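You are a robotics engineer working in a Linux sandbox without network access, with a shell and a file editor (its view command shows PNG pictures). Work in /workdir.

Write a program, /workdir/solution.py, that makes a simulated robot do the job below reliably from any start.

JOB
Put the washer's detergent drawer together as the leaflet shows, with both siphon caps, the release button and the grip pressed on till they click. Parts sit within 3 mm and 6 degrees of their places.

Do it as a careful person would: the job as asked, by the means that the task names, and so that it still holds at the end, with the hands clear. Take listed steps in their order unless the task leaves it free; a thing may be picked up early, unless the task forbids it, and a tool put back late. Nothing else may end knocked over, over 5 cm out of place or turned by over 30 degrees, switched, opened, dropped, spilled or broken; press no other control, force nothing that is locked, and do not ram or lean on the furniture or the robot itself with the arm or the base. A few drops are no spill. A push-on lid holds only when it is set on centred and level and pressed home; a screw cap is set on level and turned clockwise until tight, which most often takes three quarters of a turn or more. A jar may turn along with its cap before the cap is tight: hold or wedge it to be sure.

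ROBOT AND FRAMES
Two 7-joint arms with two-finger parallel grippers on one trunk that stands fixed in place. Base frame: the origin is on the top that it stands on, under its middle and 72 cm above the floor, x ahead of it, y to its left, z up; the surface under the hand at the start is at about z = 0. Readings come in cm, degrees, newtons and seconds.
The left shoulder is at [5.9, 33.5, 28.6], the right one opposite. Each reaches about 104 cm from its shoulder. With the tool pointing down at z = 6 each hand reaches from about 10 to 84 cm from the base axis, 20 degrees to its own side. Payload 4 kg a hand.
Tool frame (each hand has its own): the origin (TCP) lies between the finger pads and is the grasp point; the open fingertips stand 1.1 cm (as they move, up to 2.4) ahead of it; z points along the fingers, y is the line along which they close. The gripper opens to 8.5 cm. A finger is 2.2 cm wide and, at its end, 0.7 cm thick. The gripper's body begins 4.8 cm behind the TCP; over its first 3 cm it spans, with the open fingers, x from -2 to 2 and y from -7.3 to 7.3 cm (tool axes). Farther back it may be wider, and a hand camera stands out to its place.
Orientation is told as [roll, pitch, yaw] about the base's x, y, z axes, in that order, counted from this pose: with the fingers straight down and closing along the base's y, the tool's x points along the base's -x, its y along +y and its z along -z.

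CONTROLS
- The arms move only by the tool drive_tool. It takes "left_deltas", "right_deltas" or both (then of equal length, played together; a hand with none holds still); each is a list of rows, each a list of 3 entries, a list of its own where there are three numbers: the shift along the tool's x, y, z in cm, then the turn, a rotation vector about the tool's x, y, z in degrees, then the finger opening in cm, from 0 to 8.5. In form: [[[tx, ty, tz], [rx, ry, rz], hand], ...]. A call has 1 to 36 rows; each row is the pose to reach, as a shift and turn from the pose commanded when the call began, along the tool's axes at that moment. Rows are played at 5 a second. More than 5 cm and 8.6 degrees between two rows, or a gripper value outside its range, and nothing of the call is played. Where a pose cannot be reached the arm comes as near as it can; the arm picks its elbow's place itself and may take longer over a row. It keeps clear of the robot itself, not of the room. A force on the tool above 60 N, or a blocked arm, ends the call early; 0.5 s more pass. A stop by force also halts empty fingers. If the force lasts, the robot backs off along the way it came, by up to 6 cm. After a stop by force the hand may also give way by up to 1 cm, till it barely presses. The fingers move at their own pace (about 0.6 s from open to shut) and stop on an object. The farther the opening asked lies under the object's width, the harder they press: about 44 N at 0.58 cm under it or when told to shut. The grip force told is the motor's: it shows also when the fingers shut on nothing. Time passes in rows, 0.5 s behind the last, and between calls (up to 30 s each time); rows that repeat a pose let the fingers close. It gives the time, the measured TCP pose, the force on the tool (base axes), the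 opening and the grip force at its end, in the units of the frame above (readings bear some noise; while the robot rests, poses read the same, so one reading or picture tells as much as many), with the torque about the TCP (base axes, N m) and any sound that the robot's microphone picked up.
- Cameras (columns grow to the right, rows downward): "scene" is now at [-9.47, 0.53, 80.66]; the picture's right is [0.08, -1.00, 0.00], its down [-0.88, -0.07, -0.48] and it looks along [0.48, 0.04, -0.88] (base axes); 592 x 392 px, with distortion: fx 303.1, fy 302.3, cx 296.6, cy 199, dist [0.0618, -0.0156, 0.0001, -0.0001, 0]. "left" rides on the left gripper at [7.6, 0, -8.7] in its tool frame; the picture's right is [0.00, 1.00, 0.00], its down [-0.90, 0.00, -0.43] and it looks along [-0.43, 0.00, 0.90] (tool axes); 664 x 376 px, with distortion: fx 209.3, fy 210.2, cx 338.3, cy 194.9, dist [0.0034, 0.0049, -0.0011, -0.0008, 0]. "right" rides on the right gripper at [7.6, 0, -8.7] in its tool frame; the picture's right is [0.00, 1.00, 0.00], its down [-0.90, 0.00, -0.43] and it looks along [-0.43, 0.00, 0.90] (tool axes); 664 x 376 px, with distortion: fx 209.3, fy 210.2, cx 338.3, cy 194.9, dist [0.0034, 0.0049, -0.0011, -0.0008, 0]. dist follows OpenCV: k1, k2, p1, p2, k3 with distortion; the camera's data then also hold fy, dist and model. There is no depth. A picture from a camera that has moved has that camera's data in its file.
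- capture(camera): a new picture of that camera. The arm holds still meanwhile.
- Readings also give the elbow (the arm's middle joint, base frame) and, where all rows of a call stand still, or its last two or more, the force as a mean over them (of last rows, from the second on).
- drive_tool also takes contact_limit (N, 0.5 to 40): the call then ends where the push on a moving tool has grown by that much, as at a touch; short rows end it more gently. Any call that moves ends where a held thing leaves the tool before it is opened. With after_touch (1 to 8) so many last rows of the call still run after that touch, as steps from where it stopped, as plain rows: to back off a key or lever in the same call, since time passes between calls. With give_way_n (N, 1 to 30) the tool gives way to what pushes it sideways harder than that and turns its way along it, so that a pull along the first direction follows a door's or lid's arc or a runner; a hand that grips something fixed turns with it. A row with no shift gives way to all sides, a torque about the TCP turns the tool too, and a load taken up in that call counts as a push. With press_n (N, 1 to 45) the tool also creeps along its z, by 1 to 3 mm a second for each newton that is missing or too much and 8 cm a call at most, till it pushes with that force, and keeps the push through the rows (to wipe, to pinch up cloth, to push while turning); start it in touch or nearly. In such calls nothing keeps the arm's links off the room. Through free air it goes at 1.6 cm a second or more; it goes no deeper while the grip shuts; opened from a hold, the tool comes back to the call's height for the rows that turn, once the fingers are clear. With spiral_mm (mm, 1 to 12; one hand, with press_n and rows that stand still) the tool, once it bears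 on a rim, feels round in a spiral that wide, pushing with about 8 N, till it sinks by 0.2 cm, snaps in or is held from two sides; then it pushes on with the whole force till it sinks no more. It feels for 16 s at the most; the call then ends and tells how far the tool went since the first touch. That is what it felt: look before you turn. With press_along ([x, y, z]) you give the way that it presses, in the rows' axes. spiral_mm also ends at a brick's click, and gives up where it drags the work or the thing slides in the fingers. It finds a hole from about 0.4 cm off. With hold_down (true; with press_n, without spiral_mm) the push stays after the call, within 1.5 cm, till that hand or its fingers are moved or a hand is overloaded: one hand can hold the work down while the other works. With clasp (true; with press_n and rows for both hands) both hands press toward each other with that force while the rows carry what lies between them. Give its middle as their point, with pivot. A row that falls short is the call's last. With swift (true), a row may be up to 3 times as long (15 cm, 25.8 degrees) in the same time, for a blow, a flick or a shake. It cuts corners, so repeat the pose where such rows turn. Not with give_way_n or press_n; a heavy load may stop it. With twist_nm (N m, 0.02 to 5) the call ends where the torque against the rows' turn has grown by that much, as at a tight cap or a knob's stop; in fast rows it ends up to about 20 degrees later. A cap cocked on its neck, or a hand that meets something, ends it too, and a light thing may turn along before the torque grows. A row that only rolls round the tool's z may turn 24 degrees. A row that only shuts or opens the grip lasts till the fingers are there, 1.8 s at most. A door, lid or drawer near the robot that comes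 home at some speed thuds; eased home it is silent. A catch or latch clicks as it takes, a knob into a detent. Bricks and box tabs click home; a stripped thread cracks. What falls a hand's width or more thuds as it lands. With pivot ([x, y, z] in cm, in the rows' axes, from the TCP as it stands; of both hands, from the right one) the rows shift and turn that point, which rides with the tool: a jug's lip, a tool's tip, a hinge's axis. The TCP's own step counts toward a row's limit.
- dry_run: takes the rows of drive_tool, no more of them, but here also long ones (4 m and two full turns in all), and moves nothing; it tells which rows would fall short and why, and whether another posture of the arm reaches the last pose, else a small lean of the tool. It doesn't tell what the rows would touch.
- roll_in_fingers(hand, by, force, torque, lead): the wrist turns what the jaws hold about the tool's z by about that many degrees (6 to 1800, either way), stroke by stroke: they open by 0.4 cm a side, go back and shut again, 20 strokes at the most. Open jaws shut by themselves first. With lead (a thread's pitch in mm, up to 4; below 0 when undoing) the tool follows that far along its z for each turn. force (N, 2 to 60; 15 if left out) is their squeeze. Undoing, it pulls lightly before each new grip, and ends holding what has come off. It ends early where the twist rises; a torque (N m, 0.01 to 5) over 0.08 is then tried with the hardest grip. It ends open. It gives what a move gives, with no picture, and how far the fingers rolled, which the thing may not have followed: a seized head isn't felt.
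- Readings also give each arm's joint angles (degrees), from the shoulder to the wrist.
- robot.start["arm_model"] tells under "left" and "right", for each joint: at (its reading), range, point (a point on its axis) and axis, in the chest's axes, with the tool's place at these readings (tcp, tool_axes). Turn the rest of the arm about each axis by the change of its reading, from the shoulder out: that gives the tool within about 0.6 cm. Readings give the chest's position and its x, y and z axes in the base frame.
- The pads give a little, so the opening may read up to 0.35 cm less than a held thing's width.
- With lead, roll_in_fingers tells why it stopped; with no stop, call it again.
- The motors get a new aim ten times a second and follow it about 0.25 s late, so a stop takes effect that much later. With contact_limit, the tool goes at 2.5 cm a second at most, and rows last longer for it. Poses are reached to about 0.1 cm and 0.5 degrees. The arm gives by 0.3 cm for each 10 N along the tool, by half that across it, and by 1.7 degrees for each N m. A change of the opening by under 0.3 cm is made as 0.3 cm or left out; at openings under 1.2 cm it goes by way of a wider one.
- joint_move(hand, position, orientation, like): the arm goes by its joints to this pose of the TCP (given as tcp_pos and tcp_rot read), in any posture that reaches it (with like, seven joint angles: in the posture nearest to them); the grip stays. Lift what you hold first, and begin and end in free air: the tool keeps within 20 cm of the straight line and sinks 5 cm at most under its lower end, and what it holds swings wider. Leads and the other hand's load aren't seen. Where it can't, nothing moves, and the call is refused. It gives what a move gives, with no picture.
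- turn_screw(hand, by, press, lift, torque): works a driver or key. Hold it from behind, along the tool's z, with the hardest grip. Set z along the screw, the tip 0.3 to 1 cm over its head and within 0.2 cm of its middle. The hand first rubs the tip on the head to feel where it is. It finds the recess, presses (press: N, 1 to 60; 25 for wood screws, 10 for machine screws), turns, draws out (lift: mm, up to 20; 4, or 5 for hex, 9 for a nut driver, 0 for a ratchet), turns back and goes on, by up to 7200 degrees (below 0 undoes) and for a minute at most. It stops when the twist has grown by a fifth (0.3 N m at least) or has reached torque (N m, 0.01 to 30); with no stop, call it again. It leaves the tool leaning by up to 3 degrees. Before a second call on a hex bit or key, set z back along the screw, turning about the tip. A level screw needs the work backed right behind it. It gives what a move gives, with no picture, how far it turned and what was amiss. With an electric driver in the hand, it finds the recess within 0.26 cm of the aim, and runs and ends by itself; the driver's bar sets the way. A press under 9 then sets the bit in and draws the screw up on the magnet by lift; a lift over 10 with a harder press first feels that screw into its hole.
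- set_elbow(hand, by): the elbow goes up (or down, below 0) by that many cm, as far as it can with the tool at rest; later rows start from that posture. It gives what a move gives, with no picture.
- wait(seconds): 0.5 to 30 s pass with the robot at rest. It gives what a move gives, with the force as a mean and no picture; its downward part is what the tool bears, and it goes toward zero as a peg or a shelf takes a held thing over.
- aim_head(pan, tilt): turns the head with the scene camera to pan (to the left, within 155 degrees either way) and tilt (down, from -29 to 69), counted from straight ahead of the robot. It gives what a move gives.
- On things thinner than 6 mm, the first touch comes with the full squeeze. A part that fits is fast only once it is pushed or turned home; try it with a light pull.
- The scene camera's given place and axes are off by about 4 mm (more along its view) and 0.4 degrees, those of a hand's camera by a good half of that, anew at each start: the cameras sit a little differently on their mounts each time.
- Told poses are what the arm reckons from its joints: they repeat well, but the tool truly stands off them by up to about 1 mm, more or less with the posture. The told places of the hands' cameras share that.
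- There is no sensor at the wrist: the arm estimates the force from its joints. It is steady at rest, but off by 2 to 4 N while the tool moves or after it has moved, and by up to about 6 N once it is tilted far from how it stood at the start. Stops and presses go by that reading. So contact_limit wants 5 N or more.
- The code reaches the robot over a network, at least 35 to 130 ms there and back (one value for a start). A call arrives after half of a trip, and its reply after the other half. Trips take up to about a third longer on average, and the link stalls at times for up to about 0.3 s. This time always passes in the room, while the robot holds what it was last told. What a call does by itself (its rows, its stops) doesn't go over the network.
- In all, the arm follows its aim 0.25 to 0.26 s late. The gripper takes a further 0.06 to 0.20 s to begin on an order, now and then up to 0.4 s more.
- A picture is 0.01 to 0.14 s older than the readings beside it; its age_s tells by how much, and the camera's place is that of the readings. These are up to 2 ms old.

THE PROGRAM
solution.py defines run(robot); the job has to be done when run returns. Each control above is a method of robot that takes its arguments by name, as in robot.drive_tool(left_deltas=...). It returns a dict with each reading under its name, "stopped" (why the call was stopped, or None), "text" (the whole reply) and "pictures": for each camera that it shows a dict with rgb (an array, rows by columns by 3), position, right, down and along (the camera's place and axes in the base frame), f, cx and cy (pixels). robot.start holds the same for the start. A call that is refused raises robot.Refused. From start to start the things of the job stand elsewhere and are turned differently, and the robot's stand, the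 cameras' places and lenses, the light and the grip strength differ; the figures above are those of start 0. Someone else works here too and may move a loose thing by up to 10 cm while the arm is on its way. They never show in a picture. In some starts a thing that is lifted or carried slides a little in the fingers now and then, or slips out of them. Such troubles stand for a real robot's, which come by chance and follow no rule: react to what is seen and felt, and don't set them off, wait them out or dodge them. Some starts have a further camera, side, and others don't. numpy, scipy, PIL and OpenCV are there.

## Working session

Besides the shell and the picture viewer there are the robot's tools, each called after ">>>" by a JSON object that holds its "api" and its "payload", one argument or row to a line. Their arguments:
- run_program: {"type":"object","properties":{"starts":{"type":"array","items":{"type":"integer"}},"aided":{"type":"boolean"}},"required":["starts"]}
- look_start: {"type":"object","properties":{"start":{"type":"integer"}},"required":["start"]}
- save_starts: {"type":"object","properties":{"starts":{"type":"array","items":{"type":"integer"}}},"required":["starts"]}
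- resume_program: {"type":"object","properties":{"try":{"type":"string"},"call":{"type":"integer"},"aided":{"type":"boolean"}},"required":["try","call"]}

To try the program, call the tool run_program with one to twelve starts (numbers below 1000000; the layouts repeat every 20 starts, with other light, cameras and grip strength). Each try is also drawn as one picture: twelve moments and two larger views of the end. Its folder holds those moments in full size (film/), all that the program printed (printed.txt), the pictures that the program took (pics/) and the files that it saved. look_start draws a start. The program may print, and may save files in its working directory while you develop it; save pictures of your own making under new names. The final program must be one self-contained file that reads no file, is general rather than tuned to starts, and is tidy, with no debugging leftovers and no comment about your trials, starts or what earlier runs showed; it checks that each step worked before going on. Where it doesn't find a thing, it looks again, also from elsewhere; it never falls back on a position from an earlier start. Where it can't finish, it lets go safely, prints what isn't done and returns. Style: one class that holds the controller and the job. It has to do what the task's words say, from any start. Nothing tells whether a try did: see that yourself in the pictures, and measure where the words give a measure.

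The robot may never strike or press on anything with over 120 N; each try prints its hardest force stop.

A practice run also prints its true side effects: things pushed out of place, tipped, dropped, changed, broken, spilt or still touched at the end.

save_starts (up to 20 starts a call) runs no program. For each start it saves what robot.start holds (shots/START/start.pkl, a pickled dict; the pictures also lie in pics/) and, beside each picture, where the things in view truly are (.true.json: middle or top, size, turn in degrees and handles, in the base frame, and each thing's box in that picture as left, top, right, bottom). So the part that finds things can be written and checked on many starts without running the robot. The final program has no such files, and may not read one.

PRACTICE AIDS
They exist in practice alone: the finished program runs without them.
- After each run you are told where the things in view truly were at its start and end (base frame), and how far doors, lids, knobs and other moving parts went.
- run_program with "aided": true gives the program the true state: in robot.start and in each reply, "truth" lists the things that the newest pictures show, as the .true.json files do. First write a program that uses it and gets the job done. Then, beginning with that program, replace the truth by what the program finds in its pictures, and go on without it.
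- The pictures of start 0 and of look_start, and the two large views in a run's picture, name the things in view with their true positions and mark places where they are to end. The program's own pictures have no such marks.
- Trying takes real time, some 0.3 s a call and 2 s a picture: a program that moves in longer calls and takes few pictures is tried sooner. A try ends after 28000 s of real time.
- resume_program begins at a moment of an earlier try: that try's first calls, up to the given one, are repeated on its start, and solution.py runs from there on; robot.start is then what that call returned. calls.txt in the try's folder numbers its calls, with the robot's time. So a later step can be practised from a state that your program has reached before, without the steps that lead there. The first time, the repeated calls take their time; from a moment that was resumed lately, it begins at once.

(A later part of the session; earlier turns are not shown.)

View /workdir/tmp/a.png

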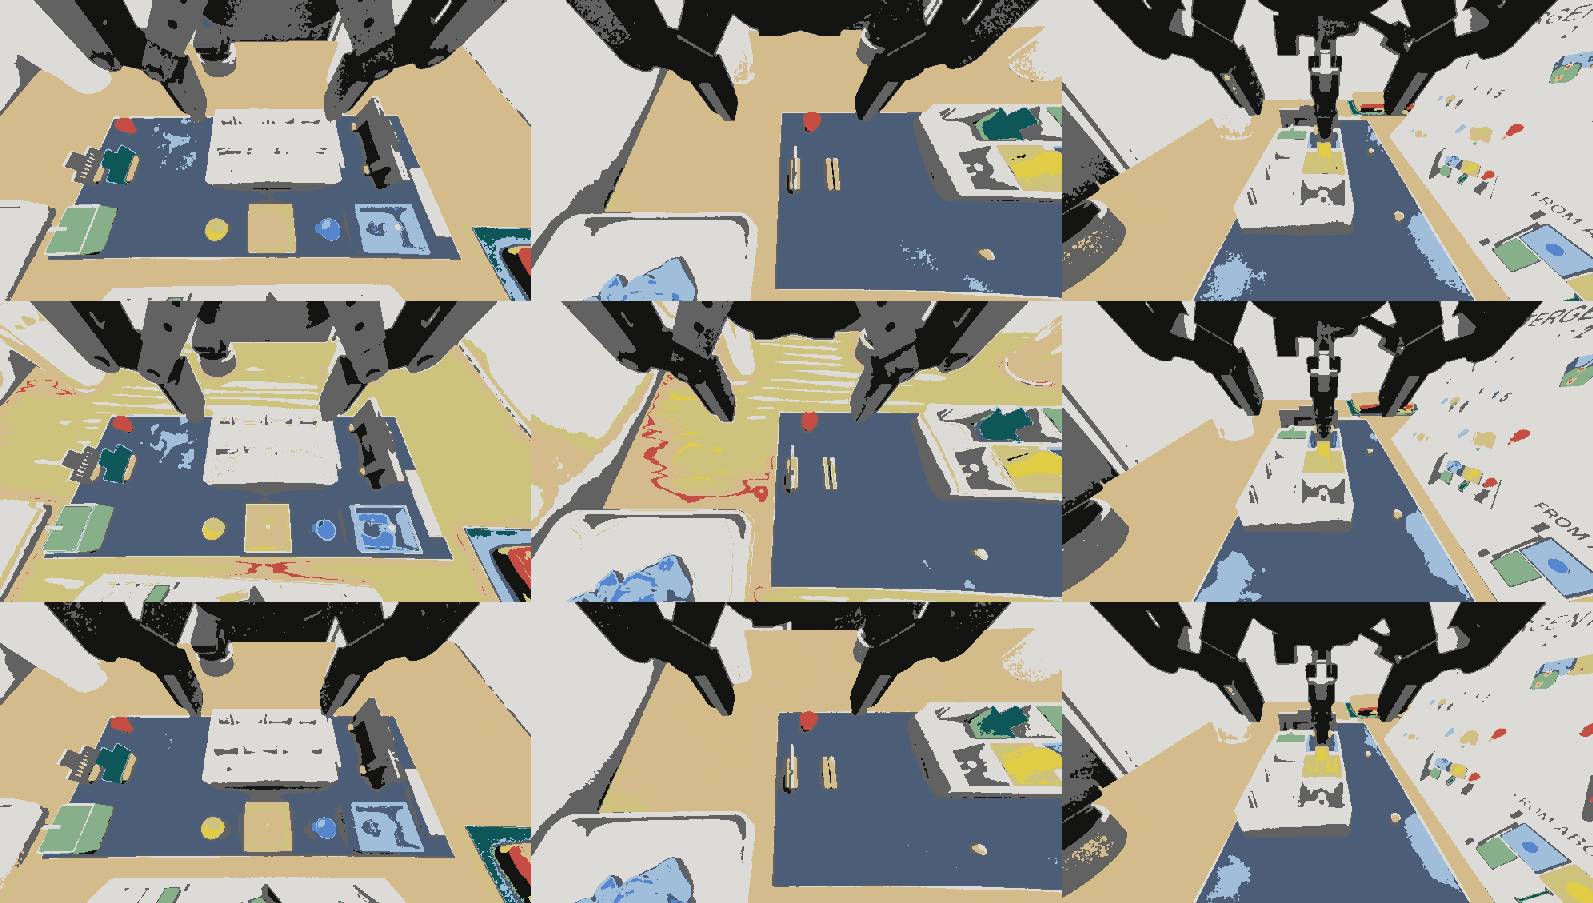

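```bash
cd /workdir; ls -la . src dev runs; cat src/a_head.py
```

```text
.:
total 48
drwxr-xr-x  9 agent agent 4096 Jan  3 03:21 .
drwxr-xr-x 22 root  root  4096 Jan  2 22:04 ..
drwxr-xr-x  2 agent agent 4096 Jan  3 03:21 dev
drwxr-xr-x  2 agent agent 4096 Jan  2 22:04 pics
drwxr-xr-x 32 agent agent 4096 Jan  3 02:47 runs
drwxr-xr-x 22 agent agent 4096 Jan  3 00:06 shots
-rw-r--r--  1 agent agent 9740 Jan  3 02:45 solution.py
drwxr-xr-x  2 agent agent 4096 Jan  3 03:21 src
drwxr-xr-x  3 agent agent 4096 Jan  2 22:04 start0
drwxr-xr-x  2 agent agent 4096 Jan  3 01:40 tmp

dev:
total 112
drwxr-xr-x 2 agent agent 4096 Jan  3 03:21 .
drwxr-xr-x 9 agent agent 4096 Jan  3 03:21 ..
-rw-r--r-- 1 agent agent 2723 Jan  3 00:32 base.py
-rw-r--r-- 1 agent agent 1753 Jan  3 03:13 col.py
-rw-r--r-- 1 agent agent  549 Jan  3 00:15 e1.py
-rw-r--r-- 1 agent agent 1450 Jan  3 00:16 e2.py
-rw-r--r-- 1 agent agent 2737 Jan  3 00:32 e3.py
-rw-r--r-- 1 agent agent 3784 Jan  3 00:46 e4.py
-rw-r--r-- 1 agent agent 1691 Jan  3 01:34 e5.py
-rw-r--r-- 1 agent agent 9034 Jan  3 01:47 e6.py
-rw-r--r-- 1 agent agent 9740 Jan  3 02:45 e7.py
-rw-r--r-- 1 agent agent 5486 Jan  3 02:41 j.py
-rw-r--r-- 1 agent agent 2974 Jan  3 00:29 m1.pkl
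-rw-r--r-- 1 agent agent  543 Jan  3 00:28 m1.py
-rw-r--r-- 1 agent agent 3452 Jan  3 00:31 m2.pkl
-rw-r--r-- 1 agent agent  847 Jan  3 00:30 m2.py
-rw-r--r-- 1 agent agent 9990 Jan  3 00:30 meas.py
-rw-r--r-- 1 agent agent 2673 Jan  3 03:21 off.py
-rw-r--r-- 1 agent agent 1706 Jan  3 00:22 rect.py
-rw-r--r-- 1 agent agent  691 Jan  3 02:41 sheet.py
-rw-r--r-- 1 agent agent  582 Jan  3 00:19 show.py

runs:
total 128
drwxr-xr-x 32 agent agent 4096 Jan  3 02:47 .
drwxr-xr-x  9 agent agent 4096 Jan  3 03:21 ..
drwxr-xr-x  4 agent agent 4096 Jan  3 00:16 002_start0
drwxr-xr-x  4 agent agent 4096 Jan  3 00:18 003_start7
drwxr-xr-x  4 agent agent 4096 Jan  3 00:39 004_start7
drwxr-xr-x  4 agent agent 4096 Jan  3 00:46 005_start0
drwxr-xr-x  4 agent agent 4096 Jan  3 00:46 005_start1
drwxr-xr-x  4 agent agent 4096 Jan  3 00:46 005_start2
drwxr-xr-x  4 agent agent 4096 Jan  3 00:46 005_start3
drwxr-xr-x  4 agent agent 4096 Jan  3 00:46 005_start4
drwxr-xr-x  4 agent agent 4096 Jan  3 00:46 005_start5
drwxr-xr-x  4 agent agent 4096 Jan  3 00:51 006_start20
drwxr-xr-x  4 agent agent 4096 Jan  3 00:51 006_start21
drwxr-xr-x  4 agent agent 4096 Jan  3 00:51 006_start22
drwxr-xr-x  4 agent agent 4096 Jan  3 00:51 006_start23
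drwxr-xr-x  4 agent agent 4096 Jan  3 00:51 006_start24
drwxr-xr-x  4 agent agent 4096 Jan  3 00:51 006_start25
drwxr-xr-x  4 agent agent 4096 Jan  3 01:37 007_start25
drwxr-xr-x  4 agent agent 4096 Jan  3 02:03 008_start26
drwxr-xr-x  4 agent agent 4096 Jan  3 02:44 009_start26
drwxr-xr-x  4 agent agent 4096 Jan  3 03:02 010_start27
drwxr-xr-x  4 agent agent 4096 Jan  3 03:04 010_start28
drwxr-xr-x  4 agent agent 4096 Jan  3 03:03 010_start29
drwxr-xr-x  4 agent agent 4096 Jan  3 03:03 010_start30
drwxr-xr-x  4 agent agent 4096 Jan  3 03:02 010_start31
drwxr-xr-x  4 agent agent 4096 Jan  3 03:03 010_start32
drwxr-xr-x  4 agent agent 4096 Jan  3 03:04 010_start33
drwxr-xr-x  4 agent agent 4096 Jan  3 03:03 010_start34
drwxr-xr-x  4 agent agent 4096 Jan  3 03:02 010_start35
drwxr-xr-x  4 agent agent 4096 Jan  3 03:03 010_start36
drwxr-xr-x  4 agent agent 4096 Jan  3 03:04 010_start37
drwxr-xr-x  4 agent agent 4096 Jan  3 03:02 010_start38

src:
total 32
drwxr-xr-x 2 agent agent  4096 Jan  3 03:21 .
drwxr-xr-x 9 agent agent  4096 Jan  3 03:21 ..
-rw-r--r-- 1 agent agent  9850 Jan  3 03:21 a_head.py
-rw-r--r-- 1 agent agent 10140 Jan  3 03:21 c_vision.py
"""Puts the washer's detergent drawer together in the order of its leaflet.

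One hand, the worker, picks and sets every part; the other lends its camera from the side.
Parts are found by colour and measured by fitting their outlines to the edges in the pictures.
Lengths are in cm and angles in degrees; a pose is a 4 x 4 matrix in the base frame.
"""
from itertools import product
from types import SimpleNamespace

import cv2
import numpy as np
from numpy.linalg import inv, norm
from scipy.spatial.transform import Rotation


def frame(x=0, y=0, z=0, roll=0, pitch=0, yaw=0):
    pose = np.eye(4)
    pose[:3, :3] = Rotation.from_euler("xyz", [roll, pitch, yaw], degrees=True).as_matrix()
    pose[:3, 3] = x, y, z
    return pose


def from_step(step):
    """The pose for a shift and a rotation vector."""
    pose = frame(*step[:3])
    pose[:3, :3] = Rotation.from_rotvec(step[3:], degrees=True).as_matrix()
    return pose


def to_step(pose):
    return np.r_[pose[:3, 3], Rotation.from_matrix(pose[:3, :3]).as_rotvec(degrees=True)]


def placed(pose, points):
    return points @ pose[:3, :3].T + pose[:3, 3]


def unit(vectors):
    return vectors / (norm(vectors, axis=-1, keepdims=True) + 1e-9)


def box(x, y, z, rounding=0):
    """A box by its extent along each axis: a pair of limits, or a half size about zero."""
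    low, high = np.transpose([(-s, s) if np.isscalar(s) else sorted(s) for s in (x, y, z)])
    return np.r_[low, high, rounding]


def tray(x, y, height, floor, wall=0.3):
    return [box(x, y, (0, floor)),
            *(box((s * x, s * (x - wall)), y, (0, height)) for s in (-1, 1)),
            *(box(x, (s * y, s * (y - wall)), (0, height)) for s in (-1, 1))]


def solid(boxes=(), rods=(), spacing=0.3):
    """A shape of boxes and upright rods (x, y, radius, foot, top), with points on its edges.

    Each point has the edge's direction, the normals of its two faces, a radius and a length.
    """
    boxes, rods = np.reshape(boxes, (-1, 7)), np.reshape(rods, (-1, 5))
    axes, marks = np.eye(3), []

    def straight_edges(low, high, radius, k):
        count = int(np.ceil((high[k] - low[k]) / spacing))
        length = (high[k] - low[k]) / count
        for first, second, n in product((-1, 1), (-1, 1), range(count)):
            a, b = first * axes[k - 1], second * axes[k - 2]
            point = (low + high) / 2 + (a + b) * ((high - low) / 2 - radius)
            point[k] = low[k] + (n + 0.5) * length
            marks.append([*point, *axes[k], *a, *b, radius, length])

    for limits, k in product(boxes, range(3)):
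        straight_edges(limits[:3], limits[3:6], limits[6], k)
    for x, y, r, foot, top in rods:
        straight_edges(np.array([x - r, y - r, foot]), np.array([x + r, y + r, top]), r, 2)
        for angle, (z, face) in product(np.arange(32) * np.pi / 16, ((foot, -1), (top, 1))):
            c, s = np.cos(angle), np.sin(angle)
            marks.append([x + r * c, y + r * s, z, -s, c, 0, c, s, 0, 0, 0, face, 0, r / 5])
    marks = np.array(marks)
    inset = 0.3 * boxes[:, 6:]
    shape = SimpleNamespace(low=boxes[:, :3] + inset, high=boxes[:, 3:6] - inset, rods=rods)
    point, a, b, radius = marks[:, :3], marks[:, 6:9], marks[:, 9:12], marks[:, 12:13]
    for probe in (a - b, b - a):
        start = point + radius * (a + b) + 0.02 * probe
        marks[crosses(shape, start, start + 0.001), 13] = 0
    marks = marks[marks[:, 13] > 0]
    shape.point, shape.along, shape.face_a, shape.face_b = np.split(marks[:, :12], 4, axis=1)
    shape.radius, shape.length = marks[:, 12], marks[:, 13]
    shape.hull = shape.point + shape.radius[:, None] * unit(shape.face_a + shape.face_b)
    shape.middle = (shape.hull.min(0) + shape.hull.max(0)) / 2
    return shape


def crosses(shape, starts, end):
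    """Which of the lines from the starts to the end pass through the shape."""
    starts, way = starts[:, None], (end - starts)[:, None] + 1e-9
    one, other = (shape.low - starts) / way, (shape.high - starts) / way
    enter, leave = np.minimum(one, other).max(2), np.maximum(one, other).min(2)
    if len(shape.rods):
        off = starts[..., :2] - shape.rods[:, :2]
        square = (way[..., :2] ** 2).sum(2)
        nearest = -(off * way[..., :2]).sum(2) / square
        half = nearest ** 2 - ((off ** 2).sum(2) - shape.rods[:, 2] ** 2) / square
        half = np.sqrt(np.maximum(half, 0))
        ends = (shape.rods[:, 3:] - starts[..., 2:]) / way[..., 2:]
        enter = np.hstack([enter, np.maximum(nearest - half, ends.min(2))])
        leave = np.hstack([leave, np.minimum(nearest + half, ends.max(2))])
    return (np.maximum(enter, 0) < np.minimum(leave, 1)).any(1)


def fingertip(opening):
    """How far the fingertips stand ahead of the TCP."""
    return np.sqrt(5.7 ** 2 - (opening / 2 - 0.55) ** 2) - 3.24


def gripper(opening):
    """Boxes in the tool frame that cover the fingers, their links and the palm."""
    tip, gap = fingertip(opening), opening / 2 + 0.03
    boxes = [box(3.8, 4.5, (-16, -6.5))]
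    for s in (-1, 1):
        boxes += [box(1.2, (s * gap, s * (gap + 1.3)), (tip - 4, tip + 0.1)),
                  box(1.5, (s * (gap + 0.3), s * (gap + 3.0)), (tip - 5.5, tip - 3.3)),
                  box(2.0, (s * (gap - 0.8), s * (gap + 4.5)), (-10, tip - 4.5))]
    boxes = np.array(boxes)
    return SimpleNamespace(low=boxes[:, :3], high=boxes[:, 3:6], rods=())


def body_shape():
    boxes = tray(7, 11, 5, 0.4) + [box(0.15, 11, (0, 5))]
    boxes += [box((0, x), (y - 0.15, y + 0.15), (0, 5)) for x, y in ((7, 2), (7, -5.15), (-7, 5.3))]
    boxes += [box(3.8, (11, 11.5), (0, 5)), box(4.8, (11.5, 12), (0, 5))]
    boxes += [box(x, (y + s * 0.275, y + s * 0.575), (0, 4.7))
              for x, y, s in product(((-6.7, -6.3), (-0.55, -0.15)), (-0.5, -7.5), (-1, 1))]
    return solid(boxes, [(3.425, -8, 0.5, 0, 4.3), (3.425, -8, 0.8, 0, 3.0)], spacing=0.45)


def front_shape():
    return solid([box(8.2, (-0.2, 1.2), (0, 6.6), 0.3), box(2.5, (0.2, 0.8), (6, 7.6)),
                  box(5.6, (-1.2, 0), (4.8, 5.6)),
                  *(box((s * 3.95, s * 5.6), (-1.2, 0), (0, 5.6)) for s in (-1, 1))])


TUBE = [(0, 0, 0.6, 0, 5.6), (0, 0, 0.8, 0, 2.0)]
CAP = solid(rods=[(0, 0, 1.0, 0, 3.8), (0, 0, 1.4, 3.8, 4.7)])
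PLATE = solid([box(3.2, 0.2, (0, 4.4)), box(1.3, 0.2, (0, 6.6))])
BUTTON = solid(rods=[(0, 0, 0.8, 0, 2.0), (0, 0, 1.4, 2.0, 3.2)])

# The parts in the leaflet's order, each with its origin in the middle of its foot.
# repeat: the turn after which it looks the same (0: round).   base, seat: what it sits on, where.
# entry: how far over the seat it meets its guides.   clicks: it has to be pressed on.
# pinch: y and z of the fingertips, the turn of the hand and the width between the pads.
BODY = dict(name="body", colour="white", shape=body_shape(), repeat=360)
PARTS = [
    dict(name="softener insert", colour="light blue", shape=solid(tray(3.2, 4.2, 4.2, 0.3), TUBE),
         repeat=180, base="body", seat=(3.425, 6.425, 0.4), entry=4.6, pinch=(0, 2.8, 0, 1.2)),
    dict(name="bleach insert", colour="olive", shape=solid(tray(3.2, 3.35, 4.2, 0.3), TUBE),
         repeat=180, base="body", seat=(3.425, -1.575, 0.4), entry=4.6, pinch=(0, 2.8, 0, 1.2)),
    dict(name="prewash insert", colour="green",
         shape=solid(tray(3.2, 2.55, 4.2, 0.3) + [box(0.3, 1.2, (0, 6.2))]),
         repeat=180, base="body", seat=(-3.425, 8.075, 0.4), entry=4.6, pinch=(0, 3.4, 90, 0.6)),
    dict(name="blue siphon cap", colour="blue", shape=CAP, clicks=True,
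         repeat=0, base="softener insert", seat=(0, 0, 2.0), entry=3.6, pinch=(0, 2.8, 0, 2.8)),
    dict(name="yellow siphon cap", colour="yellow", shape=CAP, clicks=True,
         repeat=0, base="bleach insert", seat=(0, 0, 2.0), entry=3.6, pinch=(0, 2.8, 0, 2.8)),
    dict(name="liquid gate", colour="teal", shape=PLATE,
         repeat=180, base="body", seat=(-3.425, -0.5, 0.4), entry=4.6, pinch=(0, 4.0, 0, 0.4)),
    dict(name="outlet grid", colour="grey", shape=PLATE,
         repeat=180, base="body", seat=(-3.425, -7.5, 0.4), entry=4.6, pinch=(0, 4.0, 0, 0.4)),
    dict(name="release button", colour="red", shape=BUTTON, clicks=True,
         repeat=0, base="body", seat=(3.425, -8, 3.0), entry=1.3, pinch=(0, 1.6, 0, 2.8)),
    dict(name="front", colour="grey", shape=front_shape(),
         repeat=360, base="body", seat=(0, 12.27, 0.2), entry=4.8, pinch=(0.5, 5.7, 0, 1.4)),
    dict(name="grip", colour="white", shape=solid([box(5.5, 1.2, (0, 1.7), 0.3)]), clicks=True,
         repeat=180, base="front", seat=(0, 0.5, 6.6), entry=1.0, pinch=(0, 0.2, 0, 2.4)),
]

# Lit and shaded tints, in a light that gives the work board the first of its own.
TINTS = {
    "board": [(76, 93, 120), (50, 63, 85)], "wood": [(211, 187, 140), (160, 128, 85)],
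    "black": [(20, 20, 19)], "white": [(220, 219, 215), (155, 154, 150)],
    "grey": [(98, 98, 98), (66, 66, 69), (42, 42, 46)],
    "light blue": [(160, 190, 218), (105, 138, 172), (66, 102, 138)],
    "blue": [(86, 134, 205), (28, 70, 150)], "olive": [(205, 195, 125), (135, 120, 58)],
    "yellow": [(224, 205, 69), (160, 130, 18)], "red": [(198, 77, 67), (110, 22, 20)],
    "green": [(135, 175, 138), (66, 102, 68), (32, 60, 34)],
    "teal": [(14, 86, 88), (70, 145, 145)],
}

DOWN = np.diag([-1.0, 1.0, -1.0, 1.0])     # the tool's axes when its angles read zero
CAMERA = np.array([[0, -0.9026, -0.4305, 7.56], [1, 0, 0, 0],
                   [0, -0.4305, 0.9026, -8.6], [0, 0, 0, 1]])     # in the tool frame
SIDE = {"left": 1, "right": -1}
BOARD_TOP = 0.9

# How far a pose may be off before a fit: three shifts and three turns.
MOUNT_PLAY = (0.25, 0.25, 0.25, 0.4, 0.4, 0.4)
VIEW_PLAY = (0.05, 0.05, 0.05, 0.12, 0.12, 0.12)
STANDING_PLAY = (1, 1, 0.1, 0.3, 0.3, 5)
SEATED_PLAY = (0.15, 0.15, 0.02, 0.3, 0.3, 1)
LOOSE_PLAY = (1, 1, 1, 5, 5, 5)
HELD_PLAY = (1, 0.1, 1, 1, 10, 2)
```

```bash
cd /workdir; cat src/c_vision.py; cat dev/off.py
```

```text
    # ---------------------------------------------------------------- pictures

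    def look(self, hand):
        """A new picture of that hand's camera, with what is needed to measure in it."""
        picture = self.robot.capture(camera=hand)["pictures"][hand]
        told = frame(*picture["position"])
        axes = np.transpose([picture["right"], picture["down"], picture["along"]])
        told[:3, :3] = Rotation.from_matrix(axes).as_matrix()
        image = np.asarray(picture["rgb"], np.float32)
        return SimpleNamespace(
            hand=hand, lens=picture, image=image, pose=told @ self.mount[hand],
            edges=self.edge_field(image), colours=self.colour_names(image),
            grippers=[(gripper(self.state[h + "_width"]), self.tool(h)) for h in SIDE])

    @staticmethod
    def edge_field(image):
        """At each pixel the direction of its edge as a doubled angle, longer for a clear edge."""
        smooth = cv2.GaussianBlur(image, (0, 0), 0.7)
        dx, dy = (cv2.Sobel(smooth, -1, *order, scale=1 / 8) for order in ((1, 0), (0, 1)))
        xx, yy, xy = (cv2.transform(v, np.ones((1, 3))) for v in (dx * dx, dy * dy, dx * dy))
        return np.dstack([xx - yy, 2 * xy]) / (xx + yy + 12 ** 2)[..., None]

    @staticmethod
    def colour_names(image):
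        """At each pixel the number of the nearest colour, balanced by the work board."""
        image = cv2.GaussianBlur(image, (0, 0), 0.7)
        bluish = image[(image[..., 2] > 1.25 * image[..., 0]) & (image[..., 2] > 50)]
        if len(bluish) > 5000:
            gain = TINTS["board"][0] / np.median(bluish[::7], axis=0)
            image = np.where(image > 250, 250, image * gain.astype(np.float32))
        traits = np.float32([[1, 0, 0.22], [-1, -1, 0.22], [0, 1, 0.22]])
        tints = np.log(np.float32(sum(TINTS.values(), [])) + 12) @ traits
        numbers = np.repeat(np.arange(len(TINTS)), [len(t) for t in TINTS.values()])
        likeness = np.log(image.reshape(-1, 3) + 12) @ (traits @ tints.T) - (tints ** 2).sum(1) / 2
        return numbers[likeness.argmax(1)].reshape(image.shape[:2])

    @staticmethod
    def coloured(view, colour):
        return np.float32(view.colours == list(TINTS).index(colour))

    @staticmethod
    def project(view, points):
        """The pixels of the points, and whether they lie in the picture."""
        x, y, z = np.moveaxis(placed(inv(view.pose), points), -1, 0)
        x, y = x / np.maximum(z, 0.5), y / np.maximum(z, 0.5)
        lens, r = view.lens, x * x + y * y
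        k1, k2, p1, p2, k3 = lens.get("dist", np.zeros(5))
        radial = 1 + r * (k1 + r * (k2 + r * k3))
        u = lens["f"] * (x * radial + 2 * p1 * x * y + p2 * (r + 2 * x * x)) + lens["cx"]
        v = lens.get("fy", lens["f"]) * (y * radial + 2 * p2 * x * y + p1 * (r + 2 * y * y))
        pixels = np.stack([u, v + lens["cy"]], -1)
        limit = np.subtract(view.image.shape[1::-1], 5)
        return pixels, (z > 2) & (r < 4) & ((pixels > 4) & (pixels < limit)).all(-1)

    @staticmethod
    def sample(image, pixels, smoothing=cv2.INTER_LINEAR):
        return cv2.remap(image, np.float32(pixels), None, smoothing)

    def hidden(self, view, points, solids):
        mask = np.zeros(len(points), bool)
        for shape, pose in solids:
            back, rest = inv(pose), np.flatnonzero(~mask)
            mask[rest] = crosses(shape, placed(back, points[rest]), placed(back, view.pose[:3, 3]))
        return mask

    def outline(self, part, pose, view, most=10000):
        """The part's edges as the view shows them at that pose: points, pixels and normals."""
        shape = part.shape
        sight = placed(inv(pose), view.pose[:3, 3]) - shape.point
        a, b = (shape.face_a * sight).sum(1), (shape.face_b * sight).sum(1)
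        chosen = np.flatnonzero((a * b < 0) | (a > 0) & (b > 0) & (shape.radius < 0.2))
        stride = len(chosen) // most + 1
        chosen = chosen[::stride]
        out = unit(abs(b[:, None]) * shape.face_a + abs(a[:, None]) * shape.face_b)[chosen]
        local = shape.point[chosen] + shape.radius[chosen, None] * out
        points = placed(pose, local)
        pixels, keep = self.project(view, points)
        ahead = placed(pose, local + (shape.along * shape.length[:, None])[chosen])
        way = self.project(view, ahead)[0] - pixels
        solids = [(shape, pose)] + view.grippers
        solids += [(p.shape, p.pose) for p in self.located() if p is not part]
        keep[keep] = ~self.hidden(view, placed(pose, local + 0.03 * out)[keep], solids)
        return SimpleNamespace(points=points[keep], pixels=pixels[keep],
                               normals=unit(way[keep])[:, ::-1] * (-1, 1),
                               weights=stride * np.minimum(norm(way[keep], axis=1), 4) / 4)

    def edge_offsets(self, view, line, reach):
        """How far along each normal the picture has an edge, and how clear that edge is."""
        steps = np.arange(-reach - 1, reach + 1.01, 0.25)
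        track = line.pixels[:, None] + steps[:, None] * line.normals[:, None]
        beside = line.normals[:, None, ::-1] * (-1, 1)
        profile = sum(self.sample(view.image, track + k * beside, cv2.INTER_CUBIC)
                      for k in (-1, 0, 1)) / 3
        slope = norm(profile[:, 4:] - profile[:, :-4], axis=2)
        before, here, after, steps = slope[:, :-2], slope[:, 1:-1], slope[:, 2:], steps[3:-3]
        peaks = here * (here >= before) * (here > after)
        best = (peaks * np.exp(-1.4 * (steps / reach) ** 2)).argmax(1)
        at = np.arange(len(best)), best
        bend = np.minimum(before[at] - 2 * here[at] + after[at], -1e-3)
        offsets = steps[best] + np.clip((before[at] - after[at]) / bend, -1, 1) / 8
        return offsets, np.clip((peaks[at] - 5) / 20, 0, 1)

    # ---------------------------------------------------------------- measuring

    def sweep(self, part, poses, shifts, views, blur):
        """Tries each pose with each shift; gives the one that lies best on the part's edges."""
        fields = []
        for view in views:
            near_colour = cv2.dilate(self.coloured(view, part.colour), np.ones((5, 5)))
            field = view.edges * (0.35 + 0.65 * near_colour[..., None])
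            fields.append(cv2.GaussianBlur(field, (0, 0), blur))
        best = -np.inf, None
        for pose in poses:
            scores, total = np.zeros(len(shifts)), 10
            for view, field in zip(views, fields):
                line = self.outline(part, pose, view, most=450)
                if len(line.points):
                    x, y = line.normals.T
                    wanted = np.c_[x * x - y * y, 2 * x * y] * line.weights[:, None]
                    pixels = self.project(view, line.points + shifts[:, None])[0]
                    scores += self.sample(field, pixels).reshape(len(shifts), -1) @ wanted.ravel()
                    total += line.weights.sum()
            if scores.max() / total > best[0]:
                best = scores.max() / total, frame(*shifts[scores.argmax()]) @ pose
        return best

    def edge_equations(self, part, pivot, view, reach):
        """For each point of the outline: how it moves in the picture with the part and with the
        camera, how far it has to move, its weight and how clear its edge is."""
        line = self.outline(part, part.pose, view)
        if not len(line.points):
            return np.zeros((0, 15))
        local = placed(inv(view.pose), line.points)
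        inward = -(line.normals * local[:, :2]).sum(1) / local[:, 2]
        pull = np.c_[line.normals, inward] * view.lens["f"] / local[:, 2:]
        with_camera = -np.c_[pull, np.radians(np.cross(local, pull))]
        pull = pull @ view.pose[:3, :3].T @ pivot[:3, :3]
        with_part = np.c_[pull, np.radians(np.cross(placed(inv(pivot), line.points), pull))]
        offsets, clearness = self.edge_offsets(view, line, reach)
        return np.c_[with_part, with_camera, offsets, line.weights, clearness]

    def fit(self, views, free, calibrate=None, reaches=(2.5, 2, 1.5, 1.5)):
        """Moves parts and cameras till the outlines lie on the edges; notes each part's match.

        free lists (part, pivot, play): the part may shift and turn by that much in that frame.
        calibrate names a hand whose camera mount is fitted too.
        """
        plays = [play for _, _, play in free] + [VIEW_PLAY] * len(views) + [MOUNT_PLAY]
        stiffness = 1 / np.ravel(plays) ** 2
        moved = np.zeros(len(stiffness))
        for reach in reaches:
            table = []
            for (k, (part, pivot, _)), (n, view) in product(enumerate(free), enumerate(views)):
                rows = self.edge_equations(part, pivot, view, reach)
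                slopes = np.zeros((len(rows), len(plays), 6))
                slopes[:, k], slopes[:, len(free) + n] = rows[:, :6], rows[:, 6:12]
                slopes[:, -1] = rows[:, 6:12] * (view.hand == calibrate)
                table.append(np.c_[slopes.reshape(-1, len(moved)), rows[:, 12:], [k] * len(rows)])
            table = np.vstack(table)
            slopes, (offsets, weights, clearness, owners) = table[:, :-4], table[:, -4:].T
            step = np.zeros(len(moved))
            for _ in range(6):
                agree = clearness / (1 + ((offsets - slopes @ step) / (0.5 * reach)) ** 2) ** 2
                weighted = slopes.T * (2 * weights * agree)
                step = np.linalg.solve(weighted @ slopes + np.diag(stiffness),
                                       weighted @ offsets - stiffness * moved)
            moved += step
            changes = [from_step(s) for s in step.reshape(-1, 6)]
            for k, (part, pivot, _) in enumerate(free):
                part.pose = pivot @ changes[k] @ inv(pivot) @ part.pose
                part.match = (weights * agree)[owners == k].sum() / (weights[owners == k].sum() + 5)
            for view, change in zip(views, changes[len(free):]):
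                view.pose = view.pose @ change @ (changes[-1] if view.hand == calibrate else np.eye(4))
            if calibrate:
                self.mount[calibrate] = self.mount[calibrate] @ changes[-1]
"""offline harness: the vision methods on logged pictures"""
import pickle,sys,time,os
os.environ['OPENBLAS_NUM_THREADS']='1'
src=lambda n:open('/workdir/src/'+n).read()
exec(src('a_head.py'))
extra=src('d_find.py') if os.path.exists('/workdir/src/d_find.py') else ''
exec('class V:\n'+src('c_vision.py')+'\n'+extra)
np.set_printoptions(precision=2,suppress=True,linewidth=220); cv2.setNumThreads(1)
NAMES=dict(zip(['body']+[p['name'] for p in PARTS],['dispenser body','softener','bleach','prewash','blue siphon','yellow siphon','gate','grid','button','front','dispenser grip']))
START=dict(zip(NAMES,[(27,13.5),(40.7,30.5),(40.7,13),(40.7,-16.5),(41,21.5),(41,4.8),(30.5,-14),(30.5,-20),(21.5,-17),(26.3,33),(36.5,40)]))
class Off(V):
    def __init__(s,run):
        s.log=[e for e in pickle.load(open(f'/workdir/runs/{run}/log.pkl','rb')) if e['tag']!='stat']
        s.parts={p['name']:SimpleNamespace(**{'clicks':False,**p},pose=None,match=0,seated=False) for p in [BODY]+PARTS}; s.body=s.parts['body']
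        s.mount={h:np.eye(4) for h in SIDE}; s.robot=s; s.floor=.9
    def located(s): return [p for p in s.parts.values() if p.pose is not None]
    def capture(s,camera):
        p=dict(s.e['pic']); p['rgb']=cv2.imdecode(p['png'],1); return {'pictures':{camera:p}}
    def tool(s,h): return s.e['poses'][h]
    def views(s,tag,cam=None):
        out=[]
        for e in s.log:
            if e['tag']==tag and e['cam']!='scene' and cam in(None,e['cam']):
                s.e=e; s.state={h+'_width':w for h,w in e['widths'].items()}; out.append(s.look(e['cam'])); out[-1].e=e
        return out
    def truth(s,e,name):
        t=[t for n,t in e['truth'].items() if NAMES[name] in n][0]; p=s.parts[name]
        return frame(*t['centre'],yaw=t['yaw']+90)@frame(*-p.shape.middle)
    def draw(s,view,parts,z=2,crop=None):
        a=cv2.resize(view.image.astype('u1')[...,::-1].copy(),None,fx=z,fy=z,interpolation=cv2.INTER_CUBIC)
        for p in parts:
            l=s.outline(p,p.pose,view)
            if not len(l.points): continue
            o,c=s.edge_offsets(view,l,1.5)
            for u,oo,cc in zip(l.pixels,o,c): cv2.circle(a,tuple((((u+.5)*z-.5)*8).round().astype(int)),7,(255,0,255) if cc<.3 else (0,255,0) if abs(oo)<.5 else (0,0,255),-1,cv2.LINE_AA,3)
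        if crop is not None:
            u=s.project(view,placed(crop[0].pose,crop[0].shape.middle)[None])[0][0]*z; a=cv2.getRectSubPix(a,(crop[1],crop[2]),tuple(map(float,u.round()+.5)))
        return a[::-1,::-1].copy()
def tile(ims,cols):
    while len(ims)%cols: ims.append(ims[0]*0)
    cv2.imwrite('/workdir/tmp/a.png',np.vstack([np.hstack(ims[r:r+cols]) for r in range(0,len(ims),cols)]))
```

```bash
cd /workdir; cat dev/e7.py
```

```text
import numpy as np, cv2, pickle
from scipy.spatial.transform import Rotation as Rot
DOWN = np.diag([-1.0, 1.0, -1.0, 1.0])
def frame(x=0, y=0, z=0, roll=0, pitch=0, yaw=0):
    T = np.eye(4); T[:3, :3] = Rot.from_euler('xyz', [roll, pitch, yaw], degrees=True).as_matrix(); T[:3, 3] = x, y, z
    return T
inv = np.linalg.inv
def tip(w): return -3.24 + np.sqrt(5.7 ** 2 - (w / 2 - .55) ** 2)
def wrap(a): return (a + 180) % 360 - 180
SIDE = dict(left=1, right=-1)
CAM = np.array([[0, -.9026, -.4305, 7.56], [1, 0, 0, 0], [0, -.4305, .9026, -8.6], [0, 0, 0, 1]])
PARTS = [
 ('softener', 5.6, (0, 2.8, 0), 1.2, 2.8, (3.425, 6.425, .4), 5.0, 0),
 ('bleach', 5.6, (0, 2.8, 0), 1.2, 2.8, (3.425, -1.575, .4), 5.0, 0),
 ('prewash', 6.2, (0, 3.4, 90), .6, 2.2, (-3.425, 8.075, .4), 5.0, 0),
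 ('blue siphon', 4.7, (0, 2.9, 0), 2.8, 4.2, (3.425, 6.425, 2.4), 6.0, 1),
 ('yellow siphon', 4.7, (0, 2.9, 0), 2.8, 4.2, (3.425, -1.575, 2.4), 6.0, 1),
 ('gate', 6.6, (0, 4.2, 0), .4, 2.0, (-3.425, -.5, .4), 5.0, 0),
 ('grid', 6.6, (0, 4.2, 0), .4, 2.0, (-3.425, -7.5, .4), 5.0, 0),
 ('button', 3.2, (0, 1.4, 0), 2.8, 3.6, (3.425, -8, 3.0), 4.3, 1),
 ('front', 7.6, (.5, 5.75, 0), 1.4, 3.0, (0, 12.27, .2), 5.0, 0),
 ('dispenser grip', 1.7, (0, .25, 0), 2.4, 4.0, (0, 12.77, 6.8), 7.8, 1)]
PICS = True
class J:
    heard = ''
    def __init__(s, robot):
        s.robot = robot; s.state = robot.start; s.open = dict(left=8.5, right=8.5); s.known = {}; s.log = []; s.held = None; s.seen = {}
        s.note(robot.start); s.aim = {h: s.pose(h) for h in SIDE}
    def note(s, r):
        tr = r['truth']['things'] if isinstance(r['truth'], dict) else r['truth']
        for t in tr:
            n = t['name']; s.known[n] = dict(t, at=r['time_s'])
            if 'yaw' not in t or 'tee' in n: continue
            c = np.array(t['centre'], float); key = n; yaw = t['yaw']; tilt = t.get('tilt', 0)
            if s.held and s.held in n:
                T = s.pose('left'); c = (inv(T) @ [*c, 1])[:3]; key = n + 'H'; yaw = 0
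            v = np.r_[c, yaw, tilt]
            if key in s.seen and (np.abs(v - s.seen[key]) > [.25, .25, .25, 2.5, 2.5]).any():
                print('  ##', r['time_s'], key, s.seen[key].round(1), '->', v.round(1), 'w', r['left_width'], 'tcp', r['left_tcp_pos'])
            s.seen[key] = v
            if key != n: s.seen.pop(n, None)
    def truth(s, name):
        return [t for n, t in s.known.items() if name in n][0]
    def pose(s, h): return frame(*s.state[h + '_tcp_pos'], *s.state[h + '_tcp_rot']) @ DOWN
    def drive(s, h, T=None, w=None, step=4.5, hold=0, **kw):
        D = np.eye(4) if T is None else inv(s.aim[h]) @ T
        s.open[h] = s.open[h] if w is None else w
        d, rv = D[:3, 3], Rot.from_matrix(D[:3, :3]).as_rotvec(degrees=True)
        n = int(max(1, np.ceil(np.linalg.norm(d) / step), np.ceil(np.linalg.norm(rv) / 8)))
        rows = [[list(d * k / n), list(rv * k / n), s.open[h]] for k in range(1, n + 1)]
        r = s.state = s.robot.drive_tool(**{h + '_deltas': rows + rows[-1:] * hold}, **kw)
        s.note(r)
        A = s.aim[h] @ D; E = inv(A) @ s.pose(h); g = 1 if r['stopped'] or np.linalg.norm(E[:3, 3]) > .25 else .4 if n > 1 or np.linalg.norm(d) > .15 else .1
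        E[:3, 3] *= g; E[:3, :3] = Rot.from_rotvec(g * Rot.from_matrix(E[:3, :3]).as_rotvec()).as_matrix(); s.aim[h] = A @ E
        if r['right_elbow'][1] < -38: print('  elbow', r['time_s'], r['right_elbow'], r['right_tcp_pos'])
        if r['stopped'] and 'changed by as much' not in r['stopped']: print('  !!', r['time_s'], h, r['stopped'], r[h + '_tcp_pos'], r[h + '_elbow'])
        elif T is not None and not r['stopped'] and np.linalg.norm(s.pose(h)[:2, 3] - T[:2, 3]) > .4: print('  short', r['time_s'], h, T[:3, 3].round(1), r[h + '_tcp_pos'], r[h + '_joint angles'])
        if r.get('heard'): s.heard += ' ' + str(r['heard'])
        s.ext = np.maximum(getattr(s, 'ext', 0), [r['left_elbow'][1], -r['right_elbow'][1], r['left_joint angles'][3], abs(r['left_joint angles'][6]), abs(r['right_joint angles'][6])])
        return r
    def reach(s, h, T): return T[:3, 3] - 31 * T[:3, 2] - [6, 33.5 * SIDE[h], 28.6]
    def twist(s, h, T):
        a = s.reach(h, T)
        return wrap(np.degrees(np.arctan2(-T[0, 1], T[1, 1]) - np.arctan2(a[1], a[0])) - 180)
    def go(s, h, T, w=None):
        turn = s.twist(h, T) + SIDE[h] * s.state[h + '_joint angles'][6]
        if abs(turn) > 120:
            P = s.pose(h); M = frame(yaw=turn / 2) @ P; M[:3, 3] = (P[:3, 3] + T[:3, 3]) / 2
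            s.drive(h, M, w)
        s.drive(h, T, w)
    def settle(s, h, T):
        out = []
        for i in range(3):
            D = T @ inv(s.pose(h)); e = T[:3, 3] - s.pose(h)[:3, 3]; a = np.degrees(Rot.from_matrix(D[:3, :3]).magnitude())
            out.append('%.2f/%.2f' % (np.linalg.norm(e), a))
            if np.linalg.norm(e) < .025 and a < .15: break
            s.drive(h, T, hold=1)
        return out
    def snap(s, h, tag):
        if not PICS: return
        r = s.robot.capture(camera=h); p = dict(r['pictures'][h])
        p['png'] = cv2.imencode('.png', p.pop('rgb'))[1]
        s.log.append(dict(tag=tag, cam=h, pic=p, poses={k: s.pose(k) for k in SIDE}, widths={k: s.state[k + '_width'] for k in SIDE}, truth=dict(s.known), time=s.state['time_s']))
    def view(s, target, dist, yaw, elev):
        T = frame(*target, 0, elev - 64.5, yaw) @ DOWN
        T[:3, 3] -= (T @ CAM)[:3, 2] * dist + T[:3, :3] @ CAM[:3, 3]
        return T
    def elbow(s, h):
        s.state = s.robot.set_elbow(hand=h, by=10); s.aim[h] = s.pose(h)
    def strain(s, T):
        return (max(0, abs(s.twist('left', T)) - 60) / 60) ** 2 + (max(0, 28 - np.linalg.norm(s.reach('left', T))) / 1.5) ** 2
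def up(T, z): return frame(z=z) @ T
def at(T, z): return up(T, z - T[2, 3])
def run(robot):
    s = J(robot)
    try: job(s)
    finally:
        print('extremes', s.ext)
        if PICS: pickle.dump(s.log, open('log.pkl', 'wb'))
def job(s):
    L, R = 'left', 'right'
    for h in SIDE: s.elbow(h)
    PARK = frame(24, -32, 35, yaw=90) @ DOWN
    s.go(R, frame(38, -16, 30, yaw=-100) @ DOWN)
    s.go(R, frame(33, -26, 24, yaw=180) @ DOWN); s.snap(R, 'survey')
    s.go(R, PARK)
    s.go(L, frame(38, 16, 30, yaw=100) @ DOWN)
    for y in (34, 12, -10):
        s.go(L, frame(33, y, 24, yaw=180) @ DOWN); s.snap(L, 'survey')
    s.snap('scene', 'survey')
    B = frame(*(np.array(s.truth('dispenser body')['centre'][:2]) - [0, .5]), .9)
    for yaw in (90, 180, 260):
        s.go(L, s.view(B[:3, 3] + [0, 0, 4], 23, yaw, 64.5)); s.snap(L, 'calib')
    for name, H, (gy, gz, gyaw), w, pre, seat, entry, click in PARTS:
        P = frame(*s.truth(name)['centre'][:2], .9); S = B @ frame(*seat)
        G = min((frame(0, gy, gz + tip(w) + .2 * (lean != 0), 0, lean, gyaw + k) @ DOWN for k in (0, 180) for lean in (0, -15, 15)),
                key=lambda G: s.strain(P @ G) + s.strain(S @ G) + 10 * (1 + G[2, 2]))
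        s.go(L, at(P @ G, 19), 8.5); s.snap(L, name + ':far')
        P = frame(*s.truth(name)['centre'][:2], .9)
        s.drive(L, up(P @ G, H - gz + .8)); s.snap(L, name + ':near')
        P = frame(*s.truth(name)['centre'][:2], .9)
        s.drive(L, w=pre, hold=1)
        pass
        s.drive(L, P @ G, step=.5, contact_limit=8)
        s.drive(L, w=0, hold=3); wid = s.state['left_width']
        G = inv(P) @ s.pose(L)
        s.held = name; s.drive(L)
        s.drive(L, up(P @ G, 2), step=1)
        s.drive(L, up(P @ G, 8.7), step=3)
        s.drive(L, at(S, 9.6) @ G)
        B = frame(*(np.array(s.truth('dispenser body')['centre'][:2]) - [0, .5]), .9) if name not in ('front', 'dispenser grip') else B
        S = B @ frame(*seat)
        hover = up(S, entry - seat[2] + 1.3)
        s.drive(L, hover @ G, step=2)
        s.go(R, s.view(hover[:3, 3] + [0, 0, 1], 26, 90, 30))
        s.snap(L, name + ':hover'); s.snap(R, name + ':hover')
        t = s.truth(name); off = np.array(t['centre']) - (s.pose(L) @ inv(G) @ [0, 0, H / 2, 1])[:3]
        off = off * (np.abs(off) > .16)
        G = frame(*-off) @ G
        hover = up(hover, -.9)
        s.drive(L, hover @ G, step=2); st = (s.pose(L) - hover @ G)[:2, 3].round(2)
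        s.snap(L, name + ':aim'); s.snap(R, name + ':aim')
        s.drive(L, up(hover, -1) @ G, step=.5, contact_limit=7)
        e1 = (s.pose(L) - S @ G)[:2, 3]
        if not s.state['stopped']: s.drive(L, up(S, -.5) @ G, step=.5, contact_limit=7)
        miss = (s.pose(L) - S @ G)[:3, 3]
        tries = 0
        for dx, dy in [(.1, 0), (-.1, 0), (0, .1), (0, -.1), (.1, .1), (-.1, -.1), (.1, -.1), (-.1, .1), (.2, 0), (-.2, 0), (0, .2), (0, -.2)]:
            if miss[2] < .7: break
            tries += 1
            s.drive(L, up(s.pose(L), .5)); s.drive(L, frame(dx, dy, .3) @ hover @ G)
            s.drive(L, frame(dx, dy) @ up(S, -.5) @ G, step=.5, contact_limit=7); miss = (s.pose(L) - S @ G)[:3, 3]
        if click and miss[2] < .7:
            for f in (20, 32, 45):
                if 'snap' in s.heard: break
                s.drive(L, hold=8, press_n=f, press_along=list(-s.pose(L)[2, :3])); s.heard += ' p%d' % f
        s.held = None
        s.drive(L, w=pre - .3, hold=2); s.aim[L] = s.pose(L)
        s.drive(L, up(S @ G, H - gz + 2), step=2.5)
        s.drive(L, w=8.5, hold=1)
        s.snap(L, name + ':done'); s.snap(R, name + ':done')
        s.drive(L, at(s.pose(L), 19))
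        s.go(R, PARK)
        t = s.truth(name)
        s.log.append(dict(tag='stat', cam='', name=name, wid=wid, off=off, st=st, e1=e1, miss=miss, tries=tries, heard=s.heard, end=t))
        if tries or miss[2] > .3 or (click and 'snap' not in s.heard): print(name, s.state['time_s'], 'miss', miss.round(2), 'tries', tries, s.heard, t['centre'], t['tilt'])
        s.heard = ''
```

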